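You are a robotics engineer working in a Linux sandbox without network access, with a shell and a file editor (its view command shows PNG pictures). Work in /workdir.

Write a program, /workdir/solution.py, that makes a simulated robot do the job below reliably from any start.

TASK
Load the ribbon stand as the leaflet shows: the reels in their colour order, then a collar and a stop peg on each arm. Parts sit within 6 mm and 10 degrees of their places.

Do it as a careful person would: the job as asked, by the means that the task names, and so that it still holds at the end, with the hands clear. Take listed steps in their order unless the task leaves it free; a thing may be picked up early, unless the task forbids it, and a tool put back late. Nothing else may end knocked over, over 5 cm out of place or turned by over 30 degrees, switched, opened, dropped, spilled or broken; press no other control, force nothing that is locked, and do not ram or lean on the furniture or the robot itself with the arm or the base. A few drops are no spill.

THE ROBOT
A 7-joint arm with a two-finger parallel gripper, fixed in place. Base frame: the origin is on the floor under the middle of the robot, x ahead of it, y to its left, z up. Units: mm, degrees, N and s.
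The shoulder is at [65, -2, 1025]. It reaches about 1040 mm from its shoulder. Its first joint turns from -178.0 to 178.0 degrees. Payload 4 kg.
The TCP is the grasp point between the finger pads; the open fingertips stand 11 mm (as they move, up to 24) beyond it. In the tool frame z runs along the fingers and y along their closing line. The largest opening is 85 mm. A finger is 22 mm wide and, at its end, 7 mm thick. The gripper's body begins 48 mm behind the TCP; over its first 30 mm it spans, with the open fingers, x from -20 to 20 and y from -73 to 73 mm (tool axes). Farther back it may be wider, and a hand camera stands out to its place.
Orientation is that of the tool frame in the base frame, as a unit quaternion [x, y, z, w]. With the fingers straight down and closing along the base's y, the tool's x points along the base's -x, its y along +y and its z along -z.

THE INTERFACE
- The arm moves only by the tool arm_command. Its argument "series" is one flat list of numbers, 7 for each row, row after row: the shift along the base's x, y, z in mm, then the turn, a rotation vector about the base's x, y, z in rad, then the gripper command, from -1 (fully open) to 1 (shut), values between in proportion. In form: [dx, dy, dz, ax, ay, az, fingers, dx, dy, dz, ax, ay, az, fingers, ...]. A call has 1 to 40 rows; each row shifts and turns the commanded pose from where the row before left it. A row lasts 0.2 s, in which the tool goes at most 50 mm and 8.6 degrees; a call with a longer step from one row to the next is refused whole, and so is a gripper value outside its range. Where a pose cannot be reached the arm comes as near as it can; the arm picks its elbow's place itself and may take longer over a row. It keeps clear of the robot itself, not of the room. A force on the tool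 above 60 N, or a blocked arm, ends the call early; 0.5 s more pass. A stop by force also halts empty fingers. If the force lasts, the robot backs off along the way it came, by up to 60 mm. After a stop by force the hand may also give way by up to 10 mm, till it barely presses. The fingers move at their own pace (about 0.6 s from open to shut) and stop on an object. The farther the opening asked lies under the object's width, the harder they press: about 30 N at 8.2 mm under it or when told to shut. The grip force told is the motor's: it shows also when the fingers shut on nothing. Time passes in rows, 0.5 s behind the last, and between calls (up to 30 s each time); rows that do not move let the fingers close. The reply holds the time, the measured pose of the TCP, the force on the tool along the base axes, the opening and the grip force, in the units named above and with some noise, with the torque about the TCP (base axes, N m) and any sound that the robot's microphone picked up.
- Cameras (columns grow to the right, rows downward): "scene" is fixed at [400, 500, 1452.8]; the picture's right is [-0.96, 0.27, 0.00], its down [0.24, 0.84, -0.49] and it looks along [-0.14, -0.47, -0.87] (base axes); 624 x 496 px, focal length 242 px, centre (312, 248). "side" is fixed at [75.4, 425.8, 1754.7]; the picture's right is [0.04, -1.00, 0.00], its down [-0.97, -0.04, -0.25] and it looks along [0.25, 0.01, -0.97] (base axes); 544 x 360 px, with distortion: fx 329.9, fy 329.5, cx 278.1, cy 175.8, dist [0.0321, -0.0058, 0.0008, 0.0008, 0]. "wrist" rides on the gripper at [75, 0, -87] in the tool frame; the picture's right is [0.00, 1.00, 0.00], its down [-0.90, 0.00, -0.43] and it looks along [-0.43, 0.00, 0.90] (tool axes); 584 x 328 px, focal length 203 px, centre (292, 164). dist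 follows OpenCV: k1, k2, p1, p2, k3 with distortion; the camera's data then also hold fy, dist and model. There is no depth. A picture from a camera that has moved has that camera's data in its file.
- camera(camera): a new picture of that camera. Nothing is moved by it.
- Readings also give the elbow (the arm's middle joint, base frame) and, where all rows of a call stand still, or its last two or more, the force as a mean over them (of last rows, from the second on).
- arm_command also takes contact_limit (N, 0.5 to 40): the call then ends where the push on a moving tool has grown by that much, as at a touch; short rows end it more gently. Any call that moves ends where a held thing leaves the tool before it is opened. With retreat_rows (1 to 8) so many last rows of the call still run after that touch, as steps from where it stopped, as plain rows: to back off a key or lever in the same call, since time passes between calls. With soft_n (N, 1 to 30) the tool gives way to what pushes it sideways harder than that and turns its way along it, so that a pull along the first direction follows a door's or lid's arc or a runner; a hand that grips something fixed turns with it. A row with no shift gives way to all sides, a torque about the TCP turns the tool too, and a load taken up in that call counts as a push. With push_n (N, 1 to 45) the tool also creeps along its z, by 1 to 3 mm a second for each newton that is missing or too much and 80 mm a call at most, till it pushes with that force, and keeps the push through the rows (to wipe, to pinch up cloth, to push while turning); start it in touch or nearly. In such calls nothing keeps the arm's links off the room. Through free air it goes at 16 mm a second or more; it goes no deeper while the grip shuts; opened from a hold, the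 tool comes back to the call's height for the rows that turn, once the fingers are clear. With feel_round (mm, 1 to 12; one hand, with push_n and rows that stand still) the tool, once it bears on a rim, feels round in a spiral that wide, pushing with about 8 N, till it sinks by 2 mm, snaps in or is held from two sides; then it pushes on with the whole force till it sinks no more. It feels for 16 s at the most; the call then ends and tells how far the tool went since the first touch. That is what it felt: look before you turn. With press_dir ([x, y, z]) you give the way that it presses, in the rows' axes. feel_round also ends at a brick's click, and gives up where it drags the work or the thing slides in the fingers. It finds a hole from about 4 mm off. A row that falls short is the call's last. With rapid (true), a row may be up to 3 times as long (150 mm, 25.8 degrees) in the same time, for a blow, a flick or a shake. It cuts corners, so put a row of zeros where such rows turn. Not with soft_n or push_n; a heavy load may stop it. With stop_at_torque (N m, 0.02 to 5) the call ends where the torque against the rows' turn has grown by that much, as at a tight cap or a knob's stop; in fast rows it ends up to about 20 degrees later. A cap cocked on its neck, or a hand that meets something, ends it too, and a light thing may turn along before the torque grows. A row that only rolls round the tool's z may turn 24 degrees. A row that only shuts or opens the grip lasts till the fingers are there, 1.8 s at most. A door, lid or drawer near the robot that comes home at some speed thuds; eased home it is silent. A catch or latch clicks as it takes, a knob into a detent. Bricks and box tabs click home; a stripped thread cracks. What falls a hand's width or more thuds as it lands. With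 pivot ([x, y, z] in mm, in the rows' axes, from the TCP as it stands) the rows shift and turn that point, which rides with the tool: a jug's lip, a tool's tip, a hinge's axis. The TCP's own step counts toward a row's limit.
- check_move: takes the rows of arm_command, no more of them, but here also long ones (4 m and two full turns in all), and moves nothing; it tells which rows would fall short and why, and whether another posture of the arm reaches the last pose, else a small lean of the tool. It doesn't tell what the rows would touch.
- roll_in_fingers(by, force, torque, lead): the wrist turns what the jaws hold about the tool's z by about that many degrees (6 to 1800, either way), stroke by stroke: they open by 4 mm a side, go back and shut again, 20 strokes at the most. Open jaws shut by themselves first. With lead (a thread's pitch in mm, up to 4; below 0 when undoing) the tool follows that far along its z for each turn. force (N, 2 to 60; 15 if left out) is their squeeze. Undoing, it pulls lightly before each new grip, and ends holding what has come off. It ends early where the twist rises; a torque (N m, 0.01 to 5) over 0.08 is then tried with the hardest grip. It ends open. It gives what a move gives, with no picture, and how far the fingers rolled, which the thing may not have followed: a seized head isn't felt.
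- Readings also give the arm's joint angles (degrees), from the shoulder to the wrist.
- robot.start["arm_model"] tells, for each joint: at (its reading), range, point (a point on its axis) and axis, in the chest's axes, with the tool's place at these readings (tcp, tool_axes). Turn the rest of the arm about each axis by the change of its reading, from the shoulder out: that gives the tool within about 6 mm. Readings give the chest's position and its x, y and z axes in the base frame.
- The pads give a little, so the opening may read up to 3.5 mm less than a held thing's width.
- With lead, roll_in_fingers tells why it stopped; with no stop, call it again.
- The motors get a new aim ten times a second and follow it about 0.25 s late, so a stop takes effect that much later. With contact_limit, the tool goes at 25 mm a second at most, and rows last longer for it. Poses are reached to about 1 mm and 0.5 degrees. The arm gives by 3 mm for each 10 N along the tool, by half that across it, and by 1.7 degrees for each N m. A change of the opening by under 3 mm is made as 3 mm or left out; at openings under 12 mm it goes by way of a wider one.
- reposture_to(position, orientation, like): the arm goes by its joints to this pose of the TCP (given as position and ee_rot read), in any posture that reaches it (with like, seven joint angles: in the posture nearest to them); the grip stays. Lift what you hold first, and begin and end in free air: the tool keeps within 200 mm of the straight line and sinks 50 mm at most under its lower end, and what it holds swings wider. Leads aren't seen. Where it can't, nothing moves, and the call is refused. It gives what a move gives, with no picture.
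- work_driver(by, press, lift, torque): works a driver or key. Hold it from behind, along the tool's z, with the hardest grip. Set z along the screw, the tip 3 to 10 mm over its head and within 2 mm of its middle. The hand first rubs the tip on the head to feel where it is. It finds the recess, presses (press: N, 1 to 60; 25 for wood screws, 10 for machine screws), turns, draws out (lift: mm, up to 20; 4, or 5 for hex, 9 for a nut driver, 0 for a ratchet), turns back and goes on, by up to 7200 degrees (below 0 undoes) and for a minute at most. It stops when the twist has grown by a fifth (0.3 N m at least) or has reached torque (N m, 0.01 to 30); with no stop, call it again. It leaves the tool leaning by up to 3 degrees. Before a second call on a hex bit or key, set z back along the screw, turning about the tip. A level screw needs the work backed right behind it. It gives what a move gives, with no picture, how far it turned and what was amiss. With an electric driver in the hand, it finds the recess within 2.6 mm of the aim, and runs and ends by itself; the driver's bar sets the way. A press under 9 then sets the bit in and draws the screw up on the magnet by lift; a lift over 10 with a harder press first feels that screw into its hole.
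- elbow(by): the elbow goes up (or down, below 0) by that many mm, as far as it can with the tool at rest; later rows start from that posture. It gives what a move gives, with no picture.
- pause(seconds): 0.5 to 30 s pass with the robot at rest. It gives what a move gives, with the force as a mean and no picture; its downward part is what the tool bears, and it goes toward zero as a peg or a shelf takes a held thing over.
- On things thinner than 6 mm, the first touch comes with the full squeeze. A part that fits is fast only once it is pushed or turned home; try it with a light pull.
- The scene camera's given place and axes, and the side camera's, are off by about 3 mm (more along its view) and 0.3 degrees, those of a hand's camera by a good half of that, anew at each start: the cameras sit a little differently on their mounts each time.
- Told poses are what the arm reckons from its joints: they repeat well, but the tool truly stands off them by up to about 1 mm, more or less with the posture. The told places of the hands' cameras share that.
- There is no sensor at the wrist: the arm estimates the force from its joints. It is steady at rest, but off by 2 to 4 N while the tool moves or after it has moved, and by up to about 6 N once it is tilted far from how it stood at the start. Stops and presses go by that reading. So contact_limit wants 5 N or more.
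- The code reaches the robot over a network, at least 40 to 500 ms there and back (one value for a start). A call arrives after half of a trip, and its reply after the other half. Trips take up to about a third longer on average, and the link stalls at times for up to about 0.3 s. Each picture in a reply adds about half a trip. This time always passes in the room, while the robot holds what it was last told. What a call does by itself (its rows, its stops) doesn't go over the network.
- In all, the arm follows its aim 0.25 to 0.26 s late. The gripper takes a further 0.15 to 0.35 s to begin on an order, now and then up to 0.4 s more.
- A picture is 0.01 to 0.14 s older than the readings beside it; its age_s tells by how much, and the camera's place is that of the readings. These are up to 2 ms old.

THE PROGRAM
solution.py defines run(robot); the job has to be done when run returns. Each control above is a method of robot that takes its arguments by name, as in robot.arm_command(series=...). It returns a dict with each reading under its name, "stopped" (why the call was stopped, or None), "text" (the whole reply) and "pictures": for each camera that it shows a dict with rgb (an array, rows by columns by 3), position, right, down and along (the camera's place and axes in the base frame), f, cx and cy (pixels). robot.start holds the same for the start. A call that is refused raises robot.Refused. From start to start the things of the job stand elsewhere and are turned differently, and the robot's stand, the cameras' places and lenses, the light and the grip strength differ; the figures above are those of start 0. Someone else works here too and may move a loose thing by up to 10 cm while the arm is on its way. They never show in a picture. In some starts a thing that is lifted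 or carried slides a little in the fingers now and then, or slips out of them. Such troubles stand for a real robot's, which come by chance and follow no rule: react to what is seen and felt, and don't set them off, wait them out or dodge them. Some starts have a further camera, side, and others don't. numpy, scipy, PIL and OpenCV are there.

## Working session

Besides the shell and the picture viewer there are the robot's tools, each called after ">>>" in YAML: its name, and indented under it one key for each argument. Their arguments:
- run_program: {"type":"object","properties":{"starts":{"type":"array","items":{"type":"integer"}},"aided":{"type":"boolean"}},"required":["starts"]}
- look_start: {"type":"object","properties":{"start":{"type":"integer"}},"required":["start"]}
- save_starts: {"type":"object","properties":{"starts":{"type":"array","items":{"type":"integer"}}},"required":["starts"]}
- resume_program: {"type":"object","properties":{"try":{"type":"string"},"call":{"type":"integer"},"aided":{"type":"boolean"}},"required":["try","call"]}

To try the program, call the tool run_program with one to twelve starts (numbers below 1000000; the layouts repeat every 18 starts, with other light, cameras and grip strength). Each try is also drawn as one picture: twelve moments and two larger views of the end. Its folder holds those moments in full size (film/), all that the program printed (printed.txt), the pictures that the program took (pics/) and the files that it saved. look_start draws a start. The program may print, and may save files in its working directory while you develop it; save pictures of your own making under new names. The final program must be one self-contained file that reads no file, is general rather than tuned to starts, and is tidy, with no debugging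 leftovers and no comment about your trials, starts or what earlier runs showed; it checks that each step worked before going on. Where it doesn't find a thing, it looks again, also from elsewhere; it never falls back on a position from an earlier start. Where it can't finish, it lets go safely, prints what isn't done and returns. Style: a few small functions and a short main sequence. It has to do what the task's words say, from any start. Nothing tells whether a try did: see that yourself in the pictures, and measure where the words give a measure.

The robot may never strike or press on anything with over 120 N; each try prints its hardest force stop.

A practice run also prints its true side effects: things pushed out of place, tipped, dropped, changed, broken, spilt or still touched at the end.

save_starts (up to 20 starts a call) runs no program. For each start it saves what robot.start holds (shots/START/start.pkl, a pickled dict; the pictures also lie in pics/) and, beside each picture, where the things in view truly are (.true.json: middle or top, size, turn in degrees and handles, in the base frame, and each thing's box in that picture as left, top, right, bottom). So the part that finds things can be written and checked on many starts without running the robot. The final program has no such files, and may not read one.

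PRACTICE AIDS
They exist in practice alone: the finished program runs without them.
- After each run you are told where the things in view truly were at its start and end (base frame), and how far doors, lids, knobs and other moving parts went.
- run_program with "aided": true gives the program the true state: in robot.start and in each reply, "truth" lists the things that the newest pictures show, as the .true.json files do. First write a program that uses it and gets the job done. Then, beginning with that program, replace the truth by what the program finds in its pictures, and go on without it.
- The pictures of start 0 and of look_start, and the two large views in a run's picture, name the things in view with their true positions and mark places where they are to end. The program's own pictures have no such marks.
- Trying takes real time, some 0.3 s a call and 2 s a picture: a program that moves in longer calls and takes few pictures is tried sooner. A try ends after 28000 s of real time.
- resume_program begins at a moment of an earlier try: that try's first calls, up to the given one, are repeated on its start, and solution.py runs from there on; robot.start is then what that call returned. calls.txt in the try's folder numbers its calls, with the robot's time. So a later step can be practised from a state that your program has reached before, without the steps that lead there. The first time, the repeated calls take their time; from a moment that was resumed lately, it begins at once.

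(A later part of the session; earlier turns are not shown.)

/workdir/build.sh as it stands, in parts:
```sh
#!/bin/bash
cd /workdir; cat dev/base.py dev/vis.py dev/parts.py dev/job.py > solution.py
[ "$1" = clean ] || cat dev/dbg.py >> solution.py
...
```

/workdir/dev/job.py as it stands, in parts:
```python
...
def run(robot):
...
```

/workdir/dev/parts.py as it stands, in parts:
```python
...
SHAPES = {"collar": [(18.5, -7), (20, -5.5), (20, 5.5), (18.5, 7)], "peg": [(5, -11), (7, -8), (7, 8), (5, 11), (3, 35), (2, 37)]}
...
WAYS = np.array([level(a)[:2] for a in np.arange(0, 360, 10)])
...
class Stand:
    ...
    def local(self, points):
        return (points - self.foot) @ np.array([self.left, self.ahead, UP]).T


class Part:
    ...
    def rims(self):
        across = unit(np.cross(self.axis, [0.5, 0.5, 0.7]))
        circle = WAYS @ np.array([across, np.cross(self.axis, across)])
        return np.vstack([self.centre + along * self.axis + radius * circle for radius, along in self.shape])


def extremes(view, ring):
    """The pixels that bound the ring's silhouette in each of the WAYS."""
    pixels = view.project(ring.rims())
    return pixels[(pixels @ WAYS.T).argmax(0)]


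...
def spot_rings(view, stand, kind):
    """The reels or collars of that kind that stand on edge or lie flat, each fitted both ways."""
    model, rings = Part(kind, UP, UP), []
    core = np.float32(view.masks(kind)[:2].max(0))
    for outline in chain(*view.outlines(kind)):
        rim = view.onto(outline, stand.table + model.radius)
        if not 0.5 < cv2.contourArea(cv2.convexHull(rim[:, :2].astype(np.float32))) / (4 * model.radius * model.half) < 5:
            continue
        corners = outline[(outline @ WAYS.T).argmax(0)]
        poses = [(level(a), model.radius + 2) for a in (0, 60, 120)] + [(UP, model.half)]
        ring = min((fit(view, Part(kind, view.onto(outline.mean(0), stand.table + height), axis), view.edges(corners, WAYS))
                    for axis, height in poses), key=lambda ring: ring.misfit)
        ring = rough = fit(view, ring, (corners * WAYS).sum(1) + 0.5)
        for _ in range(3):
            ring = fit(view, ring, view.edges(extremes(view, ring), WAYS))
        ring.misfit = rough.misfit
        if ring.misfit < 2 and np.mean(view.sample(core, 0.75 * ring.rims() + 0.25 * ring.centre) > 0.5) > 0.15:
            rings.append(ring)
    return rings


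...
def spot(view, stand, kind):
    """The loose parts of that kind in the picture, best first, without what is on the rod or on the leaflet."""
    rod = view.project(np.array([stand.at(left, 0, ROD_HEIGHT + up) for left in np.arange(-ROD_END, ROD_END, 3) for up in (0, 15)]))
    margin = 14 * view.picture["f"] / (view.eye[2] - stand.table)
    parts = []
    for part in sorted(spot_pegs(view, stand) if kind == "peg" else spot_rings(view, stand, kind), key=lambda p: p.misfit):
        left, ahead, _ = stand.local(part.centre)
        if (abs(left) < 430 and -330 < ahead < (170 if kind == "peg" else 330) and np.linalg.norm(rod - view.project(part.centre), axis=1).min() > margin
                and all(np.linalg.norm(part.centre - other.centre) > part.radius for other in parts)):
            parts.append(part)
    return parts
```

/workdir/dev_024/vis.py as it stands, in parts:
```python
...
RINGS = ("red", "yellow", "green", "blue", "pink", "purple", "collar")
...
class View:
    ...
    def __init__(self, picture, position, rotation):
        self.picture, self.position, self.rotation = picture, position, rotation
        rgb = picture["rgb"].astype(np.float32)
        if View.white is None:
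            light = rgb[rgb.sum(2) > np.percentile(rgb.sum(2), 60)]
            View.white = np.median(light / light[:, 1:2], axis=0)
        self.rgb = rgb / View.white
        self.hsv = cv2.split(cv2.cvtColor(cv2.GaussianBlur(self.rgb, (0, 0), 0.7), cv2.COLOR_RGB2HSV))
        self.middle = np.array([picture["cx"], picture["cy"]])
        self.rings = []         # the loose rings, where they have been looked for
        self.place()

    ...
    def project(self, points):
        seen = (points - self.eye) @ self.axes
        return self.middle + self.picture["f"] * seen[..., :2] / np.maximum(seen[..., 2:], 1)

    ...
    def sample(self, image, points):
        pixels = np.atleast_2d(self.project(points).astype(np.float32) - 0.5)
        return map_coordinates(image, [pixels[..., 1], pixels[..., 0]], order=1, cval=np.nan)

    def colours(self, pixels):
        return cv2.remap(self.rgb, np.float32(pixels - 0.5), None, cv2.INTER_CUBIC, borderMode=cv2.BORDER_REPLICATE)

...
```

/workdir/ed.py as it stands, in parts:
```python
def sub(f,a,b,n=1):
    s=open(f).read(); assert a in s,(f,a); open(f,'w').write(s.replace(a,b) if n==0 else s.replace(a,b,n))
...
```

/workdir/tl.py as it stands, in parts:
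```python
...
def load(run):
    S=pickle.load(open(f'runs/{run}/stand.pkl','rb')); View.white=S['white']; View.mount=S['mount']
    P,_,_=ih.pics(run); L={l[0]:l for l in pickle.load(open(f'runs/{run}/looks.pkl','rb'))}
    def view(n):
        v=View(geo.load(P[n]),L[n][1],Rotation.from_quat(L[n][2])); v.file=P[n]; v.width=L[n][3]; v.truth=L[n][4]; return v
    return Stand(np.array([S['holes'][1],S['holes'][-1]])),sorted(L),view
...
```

```bash
cd /workdir && cat dev/job.py
```

```text
SAFE, CARRY = 215.0, 118.0     # heights over the stand and over the rack
HIGH_LANE, LOW_LANE = -110.0, (-95.0, 62.0)     # ways between the two: how far ahead, and how high the low one is
# The loaded stand and the rack's block as boxes: ahead, half length, half depth, bottom, top.
BOXES = np.array([(0, 45, 60, 0, 16), (0, 65, 11, 0, 16), (0, 15, 30, 0, 138), (0, 107, 29, 79, 137), (0, 136, 8, 102, 140),
                  (-189, 40, 16, 0, 30)], float)
LOOKOUTS = [(0, -220), (-170, -200), (170, -200), (0, -120), (-280, -100), (280, -100), (-200, 20), (200, 20)]
GENTLE = 9.0     # mm a row with a part in the hand: slow enough that it would not roll far if it fell
OPENINGS = {"peg": 26, "collar": 66}
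ATTEMPTS = 20
LOADED = 107.0     # how far from the post's middle three reels and a collar reach
# Cost and pitch for taking a ring that lies flat. Taken aslant, it can be stood on its edge with the opposite slant.
FLAT_GRASPS = [(0, -45), (1, 45), (2, 35), (3, -55), (8, 0), (9, -20), (9, 20)]
# Where a peg's tip tries for its hole, along and across the hand's heading.
POKES = [(0, 0), (1.6, 0), (-1.6, 0), (0.8, 1.4), (-0.8, -1.4), (0.8, -1.4), (-0.8, 1.4), (3.2, 0), (-3.2, 0)]


def fingertips(opening):
    """How far the fingertips stand beyond the TCP."""
    return np.interp(opening, [14, 30, 56, 70, OPEN], [24, 23.4, 19, 16, 11])


def raised(stand, position, height=SAFE):
    return np.append(position[:2], max(position[2], stand.table + height))


def reachable(arm, stand, position, rotation):
    return all(arm.posture(p, rotation) is not None for p in (position, raised(stand, position)))


def travel(arm, stand, position, rotation):
    """Slowly up and away from the leaflet, quickly across, and slowly in again."""
    def passage(point):
        over = raised(stand, point)
        return [point, over, over - stand.ahead * max(0, stand.local(point)[1] - 20)]

    for point in passage(arm.position)[1:]:
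        arm.approach(point, arm.rotation)
    arm.swing(passage(position)[2], rotation)
    for point in passage(position)[1::-1]:
        arm.approach(point, rotation)


def carry(arm, stand, view, position, rotation):
    """Takes what is held out to a lane in front of the stand, along it while the hand turns, and on to the position.

    A ring stays low while that way is clear, so that it could not fall far. Where no lane will do, it goes over the top.
    """
    def through(lane, height, limit):
        def clear(*pose):
            return hazard(stand, view, *pose, arm.state["width"]) < limit

        here, there = stand.local(arm.position), stand.local(position)
        legs = [(np.clip(here[0], -200, 200), lane, arm.rotation, GENTLE),
                (np.clip(there[0], -200, 200), lane, rotation, 2 * GENTLE), (*there[:2], rotation, GENTLE)]
        in_front = here[1] < (15 if abs(here[0]) > ROD_END + 40 else -45)
        return in_front and all(arm.glide(stand.at(left, ahead, height), turned, step, clear) for left, ahead, turned, step in legs)

    if arm.held.kind == "peg" or not through(*LOW_LANE, 20):
        arm.approach(raised(stand, arm.position, CARRY), arm.rotation)
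        if not through(HIGH_LANE, max(CARRY, stand.local(position)[2]), np.inf):
            travel(arm, stand, position, rotation)
    arm.move(position, rotation, step=GENTLE)


def hazard(stand, view, position, rotation, opening):
    """A penalty for a pose in which the hand, as a set of balls, comes near anything, there or on its way in."""
    half, tip = opening / 2, fingertips(opening)
    finger = [(-7, half + 4, tip - 4, 4), (7, half + 4, tip - 4, 4), (0, half + 6, -10, 12), (0, half + 10, -32, 12)]
    finger += [(x, y, z - back, 24) for x, y, z in ((0, half + 8, -60), (75, 25, -92)) for back in (0, 45, 90)]
    body = [(0, 0, -105, 46), (0, 0, -170, 55), (0, 0, -240, 60), (0, 0, -310, 80)]
    balls = np.vstack([finger, np.multiply(finger, [1, -1, 1, 1]), body])
    centres, radii = position + rotation.apply(balls[:, :3]), balls[:, 3]
    left, ahead, height = stand.local(centres).T
    boxes = [np.linalg.norm(np.maximum([abs(left) - a, abs(ahead - middle) - b, np.maximum(low - height, height - high)], 0), axis=0)
             for middle, a, b, low, high in BOXES]
    rings = [ring.distance(centres) for ring in view.rings]
    gaps = np.vstack([*boxes, *rings, np.where(radii > 12, height, np.inf)]) - radii
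    towards_leaflet = max(0, (ahead + radii - 0.35 * height - 50).max())
    shadows = (centres - np.outer(height - 15, UP))[:, None] + (radii[:, None, None] + 3) * DISC[::13]
    clutter = (view.sample(view.hsv[1], shadows) > 0.25).mean(1) @ np.clip(1 - (height - radii) / 50, 0, 1)
    return (np.maximum(0, np.minimum(radii, 10) - gaps) ** 2).sum() / 4 + 10 * clutter + towards_leaflet / 2


def approachable(arm, stand, position, rotation):
    return all(reachable(arm, stand, position - rotation.apply([0, 0, gap]), rotation) for gap in (0, 150))


def usable(arm, stand, view, poses, opening, limit):
    """Of (cost, position, rotation), the poses within reach that stay under the limit with all penalties, best first."""
    def total(cost, position, rotation):
        failed = sum(penalty for p, r, penalty in arm.blocked
                     if np.linalg.norm((position - p)[:2]) < 200 and turn_between(rotation, r) < 22)
        leaning_back = max(0, -rotation.apply(UP) @ stand.ahead - 0.3)
        return cost + failed + 20 * leaning_back + hazard(stand, view, position, rotation, opening)

    ranked = sorted(((total(*pose), *pose[1:]) for pose in poses), key=lambda pose: pose[0])
    return (pose for cost, *pose in ranked if cost < limit and approachable(arm, stand, *pose))


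def best_pose(arm, stand, view, poses, opening):
    for pose in usable(arm, stand, view, poses, opening, 300):
        return pose
    raise Retry("out of reach")


def low_grasp(point, height, heading, pitch, roll, opening):
    """The pose that puts the fingers' lowest edge at that height under a point."""
    rotation = attitude(heading, pitch, roll)
    nip = rotation.apply([11 * np.clip(pitch / 30, -1, 1), 0, fingertips(opening)])
    return np.append(point[:2], height + abs(np.sin(np.radians(roll))) * (opening / 2 + 7)) - nip, rotation


def grasps(stand, part, side):
    """The ways to take a part, as (cost, position, rotation). Those that cost over 5 may only serve to lay it somewhere better."""
    along = bearing(part.axis)
    if part.kind == "peg" and part.axis[2]:
        for heading, (cost, pitch) in product(range(0, 360, 15), ((0, 45), (7, -45))):
            rotation = attitude(heading, pitch)
            yield cost + side * level(heading) @ stand.left, part.centre - rotation.apply([0, 0, 17]), rotation
    elif part.kind == "peg":
        yield 0, *low_grasp(part.centre, stand.table + 1.5, along + 180, -45, 0, 14)
        holds = [(0, 0), (0, 10), (0, -10), (1, 0)]
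        for (shaft, roll), flip, yaw, pitch in product(holds, (0, 180), (0, 25, -25, 45, -45), (0, 20, -20, 35, 45)):
            cost = 7 + 4 * shaft + abs(yaw) / 5 + abs(pitch) / 10 + abs(roll) / 3
            yield cost, *low_grasp(part.centre + 25 * shaft * part.axis, stand.table + 1.5, along + flip + yaw, pitch, roll, 26)
    elif abs(part.axis[2]) > 0.7:
        for heading, (cost, pitch) in product(range(0, 360, 15), FLAT_GRASPS):
            yield cost, *low_grasp(part.centre, stand.table + 2.5, heading, pitch, 0, 2 * part.radius)
    else:
        for flip, pitch, roll in product((0, 180), (0, 15, 30, -30, 45, -45), (0, 15, -15)):
            rotation = attitude(along + flip, pitch, roll)
            cost = abs(pitch) / 4 + abs(roll) / 5 + side * level(along + flip) @ stand.left
            yield cost, part.centre - rotation.apply([-6 if part.kind == "collar" else 0, 0, 7]), rotation
        for across, yaw, pitch in product((90, -90), (0, 25, -25), (0, 20, -20, 35, -35, -50)):
            rotation = attitude(along + across + yaw, pitch)
            yield 14 + abs(yaw) / 3 + abs(pitch) / 10, part.centre - rotation.apply([0, 0, 10]), rotation


def close_in(arm, stand, view, part, side, opening):
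    """Nears the part in two stages and looks at each, as it may have been moved. Gives the part and its grasp."""
    def clear(parts):
        return [p for p in parts if p.misfit < (0.95 if p.kind in SHAPES else 2)]

    view.rings = [ring for ring in view.rings if np.linalg.norm(ring.centre - part.centre) > part.radius]
    position, rotation = best_pose(arm, stand, view, grasps(stand, part, side), opening)
    gap = 150
    for _ in range(6):
        stand_off = position - rotation.apply([0, 0, gap])
        if gap == 150:
            travel(arm, stand, stand_off, rotation)
        else:
            arm.approach(stand_off, rotation)
        seen = clear(spot(arm.look(), stand, part.kind)) or clear([part])
        if not seen:
            return None
        part, before = min(seen, key=lambda p: p.misfit + np.linalg.norm(p.centre - part.centre) / 150), position
        poses = [(cost - 4 * (turn_between(r, rotation) < 12), p, r) for cost, p, r in grasps(stand, part, side)]
        position, rotation = best_pose(arm, stand, view, poses, opening)
        steady = np.linalg.norm(position - before) < 20 and turn_between(rotation, arm.rotation) < 25
        if steady and gap < 150:
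            arm.approach(position - rotation.apply([0, 0, gap]), rotation)
            return part, position, rotation
        gap = 70 if steady else 150
    return None


def pick(arm, stand, view, kind, side):
    """Takes a loose part of that kind, the one most on that side first, and draws it clear of the table and the stand."""
    opening = OPENINGS.get(kind, OPEN)
    arm.grip(max(opening, 50))
    for part in sorted(spot(view, stand, kind), key=lambda p: p.misfit - side * stand.local(p.centre)[0] / 500)[:3]:
        if found := close_in(arm, stand, view, part, side, opening):
            break
    else:
        raise Retry(f"no {kind} in sight")
    part, position, rotation = found
    arm.grip(opening)
    feels_table = kind == "peg" and not part.axis[2]
    arm.move(position + rotation.apply([0, 0, 4.5 * feels_table]), rotation, step=5, touch=9)
    if np.linalg.norm(arm.position - position) > 5.5:
        arm.give_up(position, rotation, "the fingers met something")
    if feels_table:
        part.centre[2] = arm.position[2] + 7 - max(-rotation.apply([x, y, fingertips(opening)])[2] for x in (-11, 11) for y in (-20, 20))
        arm.move(arm.position + UP, step=5)
    arm.grip(0)
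    held = part.gripped(arm.position, arm.rotation)
    if not held.fits(arm.state["width"]):
        arm.give_up(position, rotation, f"the fingers missed the {kind}", 5)
    arm.held = held
    way_out = [arm.position - rotation.apply([0, 0, gap]) for gap in range(10, 151, 20)]
    arm.approach(next((p for p in way_out if np.any(abs(stand.local(p)[:2]) > [ROD_END + 60, 80])), way_out[-1]), arm.rotation)
    check_grip(arm)


def check_grip(arm):
    if not arm.held.fits(arm.state["width"]):
        raise Retry(f"the {arm.held.kind} has slipped")


def handy(arm, stand, view, part, side):
    """Whether a loose part, even if it turns a little, has a grasp from which it can go straight to its place."""
    turned = [Part(part.kind, part.centre, Rotation.from_euler("z", a, degrees=True).apply(part.axis)) for a in (-10, 10)]
    direct = ([grasp for grasp in grasps(stand, p, side) if grasp[0] < 5] for p in turned)
    return all(any(usable(arm, stand, view, poses, OPENINGS.get(part.kind, OPEN), 6)) for poses in direct)


def set_down(arm, stand, view, side):
    """Lays what is held on a bare patch of the table where it is handy; a ring on its edge if the grasp allows."""
    held, poses = arm.held, []
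    pitch, height = (held.pitch, held.radius) if abs(held.pitch) < 60 else (held.pitch % 180 - 90, held.half)
    for left, ahead in product(range(-260, 261, 40), (-90, -65, -35)):
        saturation, value = (view.sample(channel, stand.at(left, ahead, 5) + 43 * DISC) for channel in view.hsv[1:])
        cover = 1 - np.mean((saturation < 0.2) & (value > 0.6 * np.percentile(view.hsv[2], 70)))
        for heading in range(0, 360, 15):
            rotation = attitude(heading, pitch)
            axis = rotation.apply(held.axis)
            liking = axis @ unit(stand.ahead - side * stand.left) if held.kind == "peg" else abs(axis @ stand.left)
            cost = 100 * cover + abs(left - side * 180) / 50 - 3 * liking + turn_between(rotation, arm.rotation) / 120
            poses.append((cost, stand.at(left, ahead, height) - rotation.apply(held.centre), rotation))
    opening = arm.state["width"] + 14
    good = (pose for pose in usable(arm, stand, view, poses, opening, 30) if handy(arm, stand, view, held.placed(*pose), side))
    position, rotation = next(good, None) or best_pose(arm, stand, view, poses, opening)
    carry(arm, stand, view, position + UP * 30, rotation)
    let_go(arm, 50)


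def release(arm, by, aside=0.0):
    if arm.opening == 0:
        arm.grip(min(OPEN, arm.state["width"] + by))
    arm.held = None
    arm.move(arm.position + aside)
    arm.back_off(60)


def let_go(arm, depth):
    """Lowers what is held till it rests on something, and opens. It feels twice, as one touch may be a false alarm."""
    for _ in range(2):
        arm.move(arm.position - UP * depth, step=4, touch=7)
    release(arm, 14)


def along_rod(arm, stand, side):
    """The hand's attitude for working along an arm, with a held ring in line, leaning towards the robot as far as the reach asks."""
    pitch = arm.held.pitch if arm.held else 0
    if arm.held and (arm.held.axis[1] or not -15 < pitch < 22):
        raise Retry(f"the {arm.held.kind} needs another grasp")
    for lean in (15, 25, 35, 45):
        rotation = attitude(bearing(-side * stand.left), pitch, side * lean)
        if all(reachable(arm, stand, stand.at(side * left, 0, CARRY), rotation) for left in (20, 220)):
            return rotation
    raise Retry("out of reach")


def thread(arm, stand, view, side, seat):
    """Slides the held ring along an arm till its inner face is about `seat` mm from the post's middle."""
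    def aim(left):
        return stand.at(side * (left + arm.held.half), 0, ROD_HEIGHT) - rotation.apply(arm.held.centre)

    def gap():
        return side * (arm.position - aim(seat)) @ stand.left

    rotation = along_rod(arm, stand, side)
    carry(arm, stand, view, aim(ROD_END + 45), rotation)
    for _ in range(3):
        check_grip(arm)
        arm.held = find_face(arm.look(), arm.held)
        rotation = along_rod(arm, stand, side)
        arm.settle(aim(ROD_END + 6), rotation, 0.7)
        arm.move(aim(seat - 3), rotation, step=5, touch=10)
        check_grip(arm)
        if gap() > 12:
            arm.feel_round(-side * stand.left, 4)
            arm.move(arm.position - side * (gap() + 3) * stand.left, step=5, touch=10)
            check_grip(arm)
        if gap() < 12:
            return release(arm, 18, side * 7 * stand.left)
        arm.move(arm.position + side * (ROD_END + 45 - seat - gap()) * stand.left, step=10)
    raise Retry(f"the {arm.held.kind} did not go on")


def overlook(arm, stand, attempt):
    """A picture of the whole work place with its loose rings, from another spot for each attempt."""
    rotation = attitude(bearing(-stand.ahead), -25)
    travel(arm, stand, stand.at(*LOOKOUTS[attempt % len(LOOKOUTS)], 470) - rotation.apply(LENS), rotation)
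    view = arm.look()
    view.rings = [ring for kind in RINGS for ring in spot(view, stand, kind)]
    return view


def on_rod(view, stand, kind, side, seat):
    """Whether a ring of that kind is seen round the arm, from its seat outwards."""
    axis = np.array([stand.at(side * left, 0, ROD_HEIGHT) for left in np.arange(seat, ROD_END - 2)])
    across = np.arange(-15, 16)[:, None, None] * unit(np.cross(view.eye - axis, stand.left))
    mask = np.float32(view.masks(kind)[-1])
    return (view.sample(mask, axis + across).mean(0) > 0.8).sum() >= 8


def load_ring(arm, stand, view, kind, side, seat):
    if not (on_rod(view, stand, kind, side, seat) and on_rod(overlook(arm, stand, 3), stand, kind, side, seat)):
        pick(arm, stand, view, kind, side)
        thread(arm, stand, view, side, seat)


def snug_up(arm, stand, side):
    """Pushes an arm's rings against the post with the fingers astride the rod, and checks their length."""
    def aim(left):
        return stand.at(side * (left + 11), 0, ROD_HEIGHT) - rotation.apply([0, 0, 14])

    rotation = along_rod(arm, stand, side)
    travel(arm, stand, aim(ROD_END + 25), rotation)
    arm.grip(25)
    arm.move(aim(LOADED - 6), rotation, step=4, touch=9)
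    off = side * (arm.position - aim(LOADED)) @ stand.left
    arm.move(arm.position + side * 8 * stand.left)
    arm.back_off(60)
    if abs(off) > 3:
        raise Retry("the rings are not snug")
    stand.snug[side] = True


def facing_hole(stand, side):
    return attitude(bearing(stand.ahead - side * stand.left), 45)


def insert(arm, stand, view, side):
    """Lowers the held peg into its hole, trying round about where it meets the rim, and lets it drop home."""
    rotation = facing_hole(stand, side)
    if rotation.apply(arm.held.axis)[2] > -0.99:
        raise Retry("the peg needs another grasp")
    centred = stand.holes[side] - rotation.apply(arm.held.centre + 37 * arm.held.axis)
    along = unit(stand.ahead - side * stand.left)
    carry(arm, stand, view, centred + UP * 20, rotation)
    for poke in POKES:
        above = centred + poke[0] * along + poke[1] * np.cross(UP, along)
        check_grip(arm)
        arm.settle(above + UP * 7, rotation, 0.45)
        arm.move(above - UP * 16, rotation, step=1, touch=6)
        if arm.position[2] < above[2] - 11:
            return release(arm, 7)
        arm.move(np.append(arm.position[:2], above[2] + 9), step=10)
    arm.move(centred + UP * 40, step=10)
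    stand.snug[side] = False
    raise Retry("the peg missed its hole")


def press_peg(arm, stand, side):
    """Feels for the peg's head with the shut fingers, and presses it home."""
    rotation = facing_hole(stand, side)
    home = stand.holes[side] + UP * 21 - rotation.apply([11, 0, fingertips(0)])
    travel(arm, stand, home + UP * 35, rotation)
    arm.grip(0)
    arm.move(home - UP * 6, rotation, step=2, touch=7)
    off = arm.position[2] - home[2]
    arm.move(home + UP * 35)
    if abs(off) > 3:
        raise Retry("the peg is not home")


def pegged(view, stand, side):
    """Whether a dark grey head is seen over the hole, home or standing proud."""
    heads = stand.holes[side] + 8 * DISC[::7, None] + np.outer([16, 35], UP)
    saturation, value = (np.max([view.sample(channel, heads + rise * UP) for rise in (-4, 0, 4)], 0) for channel in view.hsv[1:])
    return np.mean((saturation < 0.3) & (value < 0.55 * np.percentile(view.hsv[2], 70)), 0).max() > 0.08


def load_peg(arm, stand, view, kind, side, seat):
    if not pegged(view, stand, side):
        if not stand.snug[side]:
            snug_up(arm, stand, side)
        pick(arm, stand, view, kind, side)
        insert(arm, stand, view, side)
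    press_peg(arm, stand, side)


def look_from(arm, eye, rotation):
    """A picture with the camera at that place, or None if the arm does not get there."""
    with suppress(Retry):
        arm.swing(eye - rotation.apply(LENS), rotation)
        arm.rest()
        return arm.look()


def find_rod(arm):
    """Looks round from above till two pictures agree on the rod's ends, left one first."""
    azimuths = sorted((-70, -35, 0, 35, 70), key=lambda a: abs(a - bearing(arm.position - arm.shoulder)))
    for reach, azimuth in product((430, 540), azimuths):
        ends, eye = None, arm.shoulder + level(azimuth) * reach + UP * 205
        for _ in range(3):
            view = look_from(arm, eye, attitude(bearing(arm.shoulder - eye), -38))
            before, ends = ends, view and spot_rod(view)
            if ends is None:
                break
            middle = ends.mean(0)
            if before is not None and np.linalg.norm(middle - before.mean(0)) < 25:
                return ends if np.cross(middle - arm.shoulder, ends[0] - ends[1])[2] > 0 else ends[::-1]
            eye = middle - level(bearing(middle - arm.shoulder)) * 90 + UP * 330
    raise Retry("no stand in sight")


def sight_holes(arm, higher):
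    """Sights both peg holes from the attitudes that the work will use."""
    ends = find_rod(arm)
    holes = ends.mean(0) + (ends - ends.mean(0)) * HOLE_AT / ROD_END + UP * HOLE_RISE
    sightings = []
    for side, inserting, (back, across, up) in product((LEFT, RIGHT), (False, True), ((130, 0, 200), (120, 60, 150), (140, -60, 140))):
        stand = Stand(holes)
        rotation = facing_hole(stand, side) if inserting else along_rod(arm, stand, side)
        way = level(bearing(rotation.apply([-1, 0, 0])))
        eye = stand.holes[side] - way * back + np.cross(UP, way) * across + UP * (up + higher)
        if not inserting:
            eye += way * 50 - stand.ahead * 60 + UP * 40
        if view := look_from(arm, eye, rotation):
            pixels = [spot_hole(view, hole, 15 if len(sightings) < 3 else 5) for hole in holes]
            sightings += [(view, i, pixel) for i, pixel in enumerate(pixels) if pixel is not None]
            holes = adjust(holes, sightings)
    agreeing = [i for view, i, pixel in sightings if np.linalg.norm(view.place().project(holes[i]) - pixel) < 1.2]
    if min(agreeing.count(0), agreeing.count(1)) < 4:
        raise Retry("the peg holes are not seen")
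    return Stand(holes)


def measure_stand(arm):
    for higher in (0, 25, 50):
        with suppress(Retry):
            return sight_holes(arm, higher)
    raise Retry("the stand is not found")


STEPS = [(load_ring, "blue", RIGHT, 15), (load_ring, "red", LEFT, 15), (load_ring, "pink", RIGHT, 41), (load_ring, "yellow", LEFT, 41),
         (load_ring, "purple", RIGHT, 67), (load_ring, "green", LEFT, 67), (load_ring, "collar", RIGHT, 93), (load_ring, "collar", LEFT, 93),
         (load_peg, "peg", RIGHT, HOLE_AT), (load_peg, "peg", LEFT, HOLE_AT)]


def recover(arm, stand, view, side):
    """Gets the hand empty and clear. What it holds is laid in a handy place, or let down on the spot if it is slipping."""
    for attempt in range(4):
        with suppress(Retry):
            arm.rest()
            if not arm.held or arm.state["width"] < 2.5:
                return release(arm, 14)
            left, ahead, height = stand.local(arm.position + arm.rotation.apply(arm.held.centre))
            round_the_rod = abs(left) < ROD_END + arm.held.half and np.hypot(ahead, height - ROD_HEIGHT) < 12
            if attempt == 3 or round_the_rod or not arm.held.fits(arm.state["width"]):
                return let_go(arm, 120)
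            return set_down(arm, stand, view, side)


def carry_out(arm, stand, action, kind, side, seat):
    """Tries a step till it has worked, each time from a new look."""
    view, arm.blocked = None, []
    for attempt in range(ATTEMPTS):
        try:
            arm.grip(OPEN)
            view = overlook(arm, stand, attempt)
            return action(arm, stand, view, kind, side, seat)
        except Retry:
            recover(arm, stand, view, side)
            if attempt == ATTEMPTS - 1:
                raise


def run(robot):
    arm, steps = Arm(robot), list(STEPS)
    try:
        stand = measure_stand(arm)
        while steps:
            carry_out(arm, stand, *steps[0])
            steps.pop(0)
        overlook(arm, stand, 0)
    except (Retry, robot.Refused) as trouble:
        print("Stopped:", trouble)
    for _, kind, side, _ in steps:
        print("Not done:", kind, "on the", "left" if side == LEFT else "right", "arm")
```

```bash
cd /workdir && cat t49.py && cat ed.py && cat dev/fault.py && cat dev/dbg.py && cat dig.sh seg.sh
```

```text
from tl import *
from multiprocessing import Pool
def work(run):
    st,N,view=load(run); L={l[0]:l for l in pickle.load(open(f'runs/{run}/looks.pkl','rb'))}; seen={}; out=[]
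    for n in N:
        loc=st.local(L[n][1])
        if n<44: continue
        key=tuple((loc[:2]/30).round()) if abs(loc[2]-360)<5 else (round(loc[2]/40),round(loc[0]/150))
        seen[key]=seen.get(key,0)+1
        if seen[key]>1 and n not in (153,443,230): continue
        v=view(n); T=L[n][4] or []
        for p in spot(v,st,'collar'):
            ts=[t for t in T if 'collar' in t['name'] and np.linalg.norm(t['centre']-p.centre)<30]
            e=extremes(v,p); c=np.linalg.norm(v.colours((e-2*WAYS)[None])-v.colours((e+2*WAYS)[None]),axis=2)[0]/np.percentile(v.hsv[2],70)
            out.append((bool(ts),float(np.median(c)),p.misfit,run[-2:],n,st.local(p.centre)[:2].round().tolist()))
    return out
R=sum(Pool(2).map(work,[r[5:] for r in sorted(glob.glob('runs/02[56]_start*'))]),[])
t=[r for r in R if r[0]]; print(len(t),np.percentile([r[1] for r in t],[0,1,5,50]))
for r in sorted(t,key=lambda r:r[1])[:5]: print(r)
for r in R:
    if not r[0] and r[2]<1.2: print('%.2f m%.2f'%r[1:3],r[3:])
def sub(f,a,b,n=1):
    s=open(f).read(); assert a in s,(f,a); open(f,'w').write(s.replace(a,b) if n==0 else s.replace(a,b,n))
def between(f,a,b,new):
    s=open(f).read(); i=s.index(a); j=s.index(b,i) if b else len(s); open(f,'w').write(s[:i]+new+s[j:])


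# ---------------------------------------------------------------- practice only: deliberate drops
_F = dict(rng=None, count={})
_thread, _insert = thread, insert
def _rng():
    if _F['rng'] is None: _F['rng'] = np.random.default_rng(int(abs(View.mount).sum() * 1e4))
    return _F['rng']
def thread(arm, stand, view, side, seat):
    rng, key = _rng(), (arm.held.kind, side)
    if key not in _F['count']:
        _F['count'][key] = 1
        if abs(arm.held.pitch) < 5 and rng.random() < 0.3:
            r = along_rod(arm, stand, side)
            p = stand.at(side * rng.uniform(156, 194), -10, CARRY)
            carry(arm, stand, view, p, r)
            v = rng.uniform(4, 14)
            _log('RETRY-DROP', arm.held.kind, stand.local(arm.position), v * 5)
            arm.opening = OPEN
            arm.state = arm.robot.arm_command(series=[*(stand.ahead * v), 0, 0, 0, -1] * 3); arm.rest(); arm.grip(0); raise Retry('dropped')
    return _thread(arm, stand, view, side, seat)
def insert(arm, stand, view, side):
    rng, key = _rng(), ('peg', side)
    if facing_hole(stand, side).apply(arm.held.axis)[2] < -0.99 and _F['count'].get(key, 0) < 2 and rng.random() < 0.7:
        _F['count'][key] = _F['count'].get(key, 0) + 1
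        r = facing_hole(stand, side); p = stand.holes[side] - r.apply(arm.held.centre + 37 * arm.held.axis) + UP * 20 + stand.ahead * min(rng.uniform(-110, 40), rng.uniform(-4, 4))
        carry(arm, stand, view, p, r); _log('RETRY-DROP peg', stand.local(arm.position)); arm.grip(30); arm.rest(); arm.grip(0); raise Retry('dropped')
    return _insert(arm, stand, view, side)


# ---------------------------------------------------------------- development logging
import sys as _sys, time as _time, pickle as _pickle, traceback as _tb
np.set_printoptions(precision=1, suppress=True, linewidth=200)
_S = dict(f=None, n=0, truth=None, stand=None, arm=None, prev={})
def _log(*a):
    if _S['f'] is None: _S['f'] = open('log.txt', 'w')
    t = _S['arm'].state['t'] if _S['arm'] else 0
    print(f'[{_S["n"]} {t:.0f}s]', *a, file=_S['f'], flush=True)
def _true(kind):
    out = []
    for t in _S['truth'] or []:
        if {'peg': 'stop peg', 'collar': 'wooden collar'}.get(kind, 'narrow ribbon reel') == t['name']: out.append(t)
    return out
def _near(kind, p):
    T = _true(kind)
    return min(T, key=lambda t: np.linalg.norm(t['centre'] - p)) if T else None
class _Robot:
    def __init__(s, r): s.r = r; s.start = r.start; s.Refused = r.Refused
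    def __getattr__(s, name):
        def call(**kw):
            _S['n'] += 1
            try: out = getattr(s.r, name)(**kw)
            except s.Refused as e: _log('REFUSED', name, e); raise
            if name == 'camera':
                _S['truth'] = out.get('truth'); _log('   picture')
                for t in _S['truth'] or []:
                    k = (t['name'], tuple(t['centre']))
                    if k not in _S['prev'] and _S['stand'] and _S['prev'] and t['centre'][2] < 800 and any(w in t['name'] for w in ('reel', 'collar', 'peg')) and _S['arm'].opening > 0 \
                            and all(np.linalg.norm(np.subtract(c, t['centre'])) > 2.5 for n, c in _S['prev'] if n == t['name']):
                        _log('   NEW PLACE', t['name'], _S['stand'].local(np.array(t['centre'])), t['yaw'], t['tilt'])
                    _S['prev'][k] = 1
            else:
                extra = [x[:160] for x in out['text'].split('\n') if x.split(':')[0] not in out and x.strip()]
                if 'feel_round' in kw: _log('    FEEL', (out['stopped'] or '')[:70], _S['stand'].local(np.array(out['position'])) - _S['stand'].local(_S['arm'].position), out['ft_force'])
                elif out['stopped'] or extra: _log('   ', name, 'STOP' if out['stopped'] else '', (out['stopped'] or '').replace('the force on the tool changed by as much as was asked', 'touch').split(';')[0][:100], extra if not out['stopped'] else '', out['ft_force'], 'w', out['width'])
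                if out['elbow'][2] < 1100: _log('   LOW ELBOW', out['elbow'], out['joint angles'])
            return out
        return call
def _wrap(name, after=None, before=None):
    f = globals()[name]
    def g(*a, **k):
        if before: before(*a)
        r = f(*a, **k)
        if after: after(r, *a)
        return r
    globals()[name] = g
def _st(r, arm):
    _S['stand'] = r; _log('stand', r.holes[1].round(2).tolist(), r.holes[-1].round(2).tolist(), 'table %.2f' % r.table, 'mount', View.mount.round(2).tolist())
    _pickle.dump(dict(holes=r.holes, mount=View.mount, white=View.white), open('stand.pkl', 'wb'))
_wrap('measure_stand', _st, lambda arm: _S.update(arm=arm))
def _adj(r, holes, S):
    _S['res'] = [(i, np.round(v.place().project(r[i]) - p, 2).tolist()) for v, i, p in S]
    _log('  adjust', len(S), r.round(2).tolist(), 'rms %.2f' % np.sqrt(np.mean([np.square(e) for i, e in _S['res']] or [0])))
_wrap('adjust', _adj)
_wrap('spot_rod', lambda r, v: _log('rod', r if r is None else r.mean(0)))
def _sp(r, view, stand, kind):
    o = []
    if _sys._getframe(2).f_code.co_name in ('overlook', '<listcomp>'): return
    for p in r:
        t = _near(kind, p.centre); e = ''
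        if t:
            c = np.array(t['centre']) - (13 * level(t['yaw'] + 90) if kind == 'peg' else 0); e = f' err {stand.local(p.centre) - stand.local(c)}'
        o.append(f'{stand.local(p.centre)} ax {bearing(p.axis):.0f}/{p.axis[2]:.0f} m{p.misfit:.2f}{e}')
    _log('  spot', kind, 'eye %.0f' % stand.local(view.eye)[2], ' | '.join(o))
_wrap('spot', _sp)
def _tool(arm, kind):
    t = _near(kind, arm.position)
    return None if t is None else (arm.rotation.inv().apply(t['centre'] - arm.position), t['tilt'])
_wrap('find_face', lambda r, v, held: _log('  in hand', r.kind, r.centre, 'pitch %.1f' % r.pitch, 'was', held.centre, 'true', _tool(_S['arm'], held.kind), 'w', _S['arm'].state['width']))
_wrap('pick', lambda r, arm, *a: _log('  picked', arm.held.kind, arm.held.centre, arm.held.axis, 'w', arm.state['width']))
_wrap('close_in', lambda r, arm, stand, *a: _log('  close_in', r and (stand.local(r[1]), r[2].as_euler('ZXY', degrees=True))))
_wrap('release', None, lambda arm, *a: _log('  release at', _S['stand'].local(arm.position), arm.state['ft_force']))
_wrap('travel', None, lambda arm, *a: arm.held and _log('  TRAVEL HOLDING', arm.state['joint angles']))
_wrap('carry', None, lambda arm, st, v, p, r: _log('  carry to', st.local(p), 'z', st.local(r.apply(UP) + st.foot) * 100, 'x', st.local(r.apply([1, 0, 0]) + st.foot) * 100))
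_wrap('set_down', None, lambda *a: _log('  SET DOWN'))
_wrap('insert', None, lambda *a: _log('  insert'))
_wrap('recover', None, lambda arm, stand, *a: _log('RETRY', str(_sys.exc_info()[1])[:90], 'at', stand.local(arm.position), 'w', arm.state['width']))
_wrap('overlook', lambda v, arm, stand, *a: _log('  rings', [(r.kind, *stand.local(r.centre).round().astype(int).tolist()) for r in v.rings if abs(stand.local(r.centre)[1] + 166) > 8 or r.axis[2] > .5], len(v.rings)), lambda arm, stand, attempt: _log('OVERLOOK', attempt))
_wrap('on_rod', lambda r, v, st, *a: _log('  on_rod', a, r))
_wrap('pegged', lambda r, v, st, *a: _log('  pegged', a, r))
_glide = Arm.glide
def _gl(s, p, *a):
    ok = _glide(s, p, *a)
    if not ok: _log('    NO GLIDE to', _S['stand'].local(p))
    return ok
Arm.glide = _gl
_move = Arm.move
def _mv(s, position, rotation=None, step=35.0, touch=None):
    p0 = s.position
    _move(s, position, rotation, step, touch)
    if touch and _S['stand'] and (touch < 15 or s.state['stopped']): _log('    guarded: short by', _S['stand'].local(s.position) - _S['stand'].local(position))
    elif np.linalg.norm(s.position - position) > 8: _log('    MOVE SHORT', s.position - position, s.state['joint angles'])
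Arm.move = _mv
_look = Arm.look
def _lk(s):
    v = _look(s)
    _S.setdefault('looks', []).append((_S['n'], s.position, s.rotation.as_quat(), s.state['width'], _S['truth']))
    return v
Arm.look = _lk
_settle = Arm.settle
def _se(s, *a):
    _settle(s, *a)
    if s.held and s.held.kind == 'peg' and s.robot.start.get('truth'):
        s.look(); _log('    peg in hand', _tool(s, 'peg'), 'est', s.held.centre + 13 * s.held.axis, 'tcp', _S['stand'].local(s.position))
Arm.settle = _se
_grip = Arm.grip
def _gr(s, opening):
    if opening == 0 and s.opening == 26 and s.robot.start.get('truth'):
        s.look(); _log('    before shutting', _tool(s, 'peg'))
    _grip(s, opening)
Arm.grip = _gr
_run = run
def run(robot):
    t0 = _time.process_time()
    try: _run(_Robot(robot))
    except Exception: _log(_tb.format_exc()); print('CRASH', _tb.format_exc()[-300:])
    _pickle.dump(_S.get('looks'), open('looks.pkl', 'wb'))
    _log('END cpu %.0f' % (_time.process_time() - t0))
    for t in _S['truth'] or []: _log('   ', t['name'], _S['stand'].local(np.array(t['centre'])), t['tilt'])
#!/bin/bash
python3 rep.py $1 "${2:-RETRY(?! dropped)|REFUSED|NEW PLACE|Traceback|LOW ELBOW|MOVE SHORT|HOLDING}" 2>/dev/null | sed 's/; the commanded pose is now the measured one*//; s/stopped in row [0-9]*: //; s/the held thing left the tool/SLIP/; s/  */ /g; s/\[ /[/g' | cut -c1-${3:-110}
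#!/bin/bash
# seg.sh run from to
grep -v "picture\|on_rod\|pegged" runs/$1/log.txt | awk -F'[][ ]' -v a=$2 -v b=$3 '$2>=a && $2<=b' | sed 's/array//g; s/  */ /g; s/\[ /[/g' | cut -c1-${4:-200}
```

```bash
cd /workdir && python3 - <<'E'
from ed import *
sub('dev/parts.py','''        if ring.misfit < 2 and np.mean(view.sample(core, 0.75 * ring.rims() + 0.25 * ring.centre) > 0.5) > 0.15:
            rings.append(ring)
''','''        inside, outside = view.colours(extremes(view, ring) + np.array([-2 * WAYS, 2 * WAYS]))
        stands_out = np.median(np.linalg.norm(inside - outside, axis=1)) > 0.14 * view.bright
        if ring.misfit < 2 and stands_out and np.mean(view.sample(core, 0.75 * ring.rims() + 0.25 * ring.centre) > 0.5) > 0.15:
            rings.append(ring)
''')
sub('dev/vis.py','''        self.middle = np.array([picture["cx"], picture["cy"]])
''','''        self.bright = np.percentile(self.hsv[2], 70)
        self.middle = np.array([picture["cx"], picture["cy"]])
''')
sub('dev/job.py','np.percentile(view.hsv[2], 70)','view.bright',0)
sub('dev/parts.py','''        if (abs(left) < 430 and -330 < ahead < (170 if kind == "peg" else 330) and np.linalg.norm(rod - view.project(part.centre), axis=1).min() > margin
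                and all(np.linalg.norm(part.centre - other.centre) > part.radius for other in parts)):
            parts.append(part)
''','''        near = abs(left) < 430 and -330 < ahead < (170 if kind in SHAPES else 330)
        off_rod = np.linalg.norm(rod - view.project(part.centre), axis=1).min() > margin
        if near and off_rod and all(np.linalg.norm(part.centre - other.centre) > part.radius for other in parts):
            parts.append(part)
''')
E
./build.sh fault; cat > t50.py <<'E'
from tl import *
from multiprocessing import Pool
def work(run):
    st,N,view=load(run); L={l[0]:l for l in pickle.load(open(f'runs/{run}/looks.pkl','rb'))}; seen={}; out=[]
    for n in N:
        loc=st.local(L[n][1])
        if n<44: continue
        key=tuple((loc[:2]/30).round()) if abs(loc[2]-360)<5 else (round(loc[2]/40),round(loc[0]/150))
        seen[key]=seen.get(key,0)+1
        if seen[key]>1: continue
        v=view(n)
        for k in RINGS[:-1]:
          for p in spot(v,st,k):
            e=extremes(v,p); c=np.linalg.norm(v.colours((e-2*WAYS)[None])-v.colours((e+2*WAYS)[None]),axis=2)[0]/v.bright
            out.append((float(np.median(c)),p.misfit,k,run[-2:],n,st.local(p.centre)[:2].round().tolist()))
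    return out
R=sum(Pool(2).map(work,[r[5:] for r in sorted(glob.glob('runs/02[456]_start*'))[::2]]),[])
print(len(R))
for k in RINGS[:-1]:
    t=sorted(r for r in R if r[2]==k); print(k,len(t),np.percentile([r[0] for r in t],[0,1,5,50]).round(2)); print(t[:2])
E
timeout 550 python3 t50.py
```

```text
440
red 54 [0.37 0.38 0.46 0.68]
[(0.3669120669364929, np.float64(1.424188201906689), 'red', '73', 106, [162.0, 40.0]), (0.39164674282073975, np.float64(0.7328941643991007), 'red', '70', 94, [154.0, -163.0])]
yellow 88 [0.23 0.25 0.53 0.65]
[(0.23181936144828796, np.float64(1.946958976442537), 'yellow', '83', 509, [126.0, 79.0]), (0.249036967754364, np.float64(1.5452799606280816), 'yellow', '62', 325, [31.0, 72.0])]
green 97 [0.3  0.39 0.42 0.62]
[(0.29867517948150635, np.float64(0.8162028863730995), 'green', '70', 49, [90.0, -167.0]), (0.39329493045806885, np.float64(0.14393239984266973), 'green', '70', 487, [118.0, -43.0])]
blue 52 [0.22 0.34 0.51 0.59]
[(0.22394058108329773, np.float64(1.3433240438685508), 'blue', '78', 78, [-186.0, 150.0]), (0.45290958881378174, np.float64(0.7297510844727427), 'blue', '70', 75, [-146.0, 71.0])]
pink 64 [0.33 0.35 0.36 0.48]
[(0.3265109062194824, np.float64(0.3249319542741919), 'pink', '80', 157, [-181.0, -1.0]), (0.3581998944282532, np.float64(0.2793054604692071), 'pink', '80', 76, [211.0, -164.0])]
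purple 85 [0.2  0.34 0.46 0.64]
[(0.2008284330368042, np.float64(1.4481429940272383), 'purple', '80', 157, [-89.0, -169.0]), (0.3630285859107971, np.float64(1.5248766154991458), 'purple', '70', 94, [-88.0, -159.0])]
```

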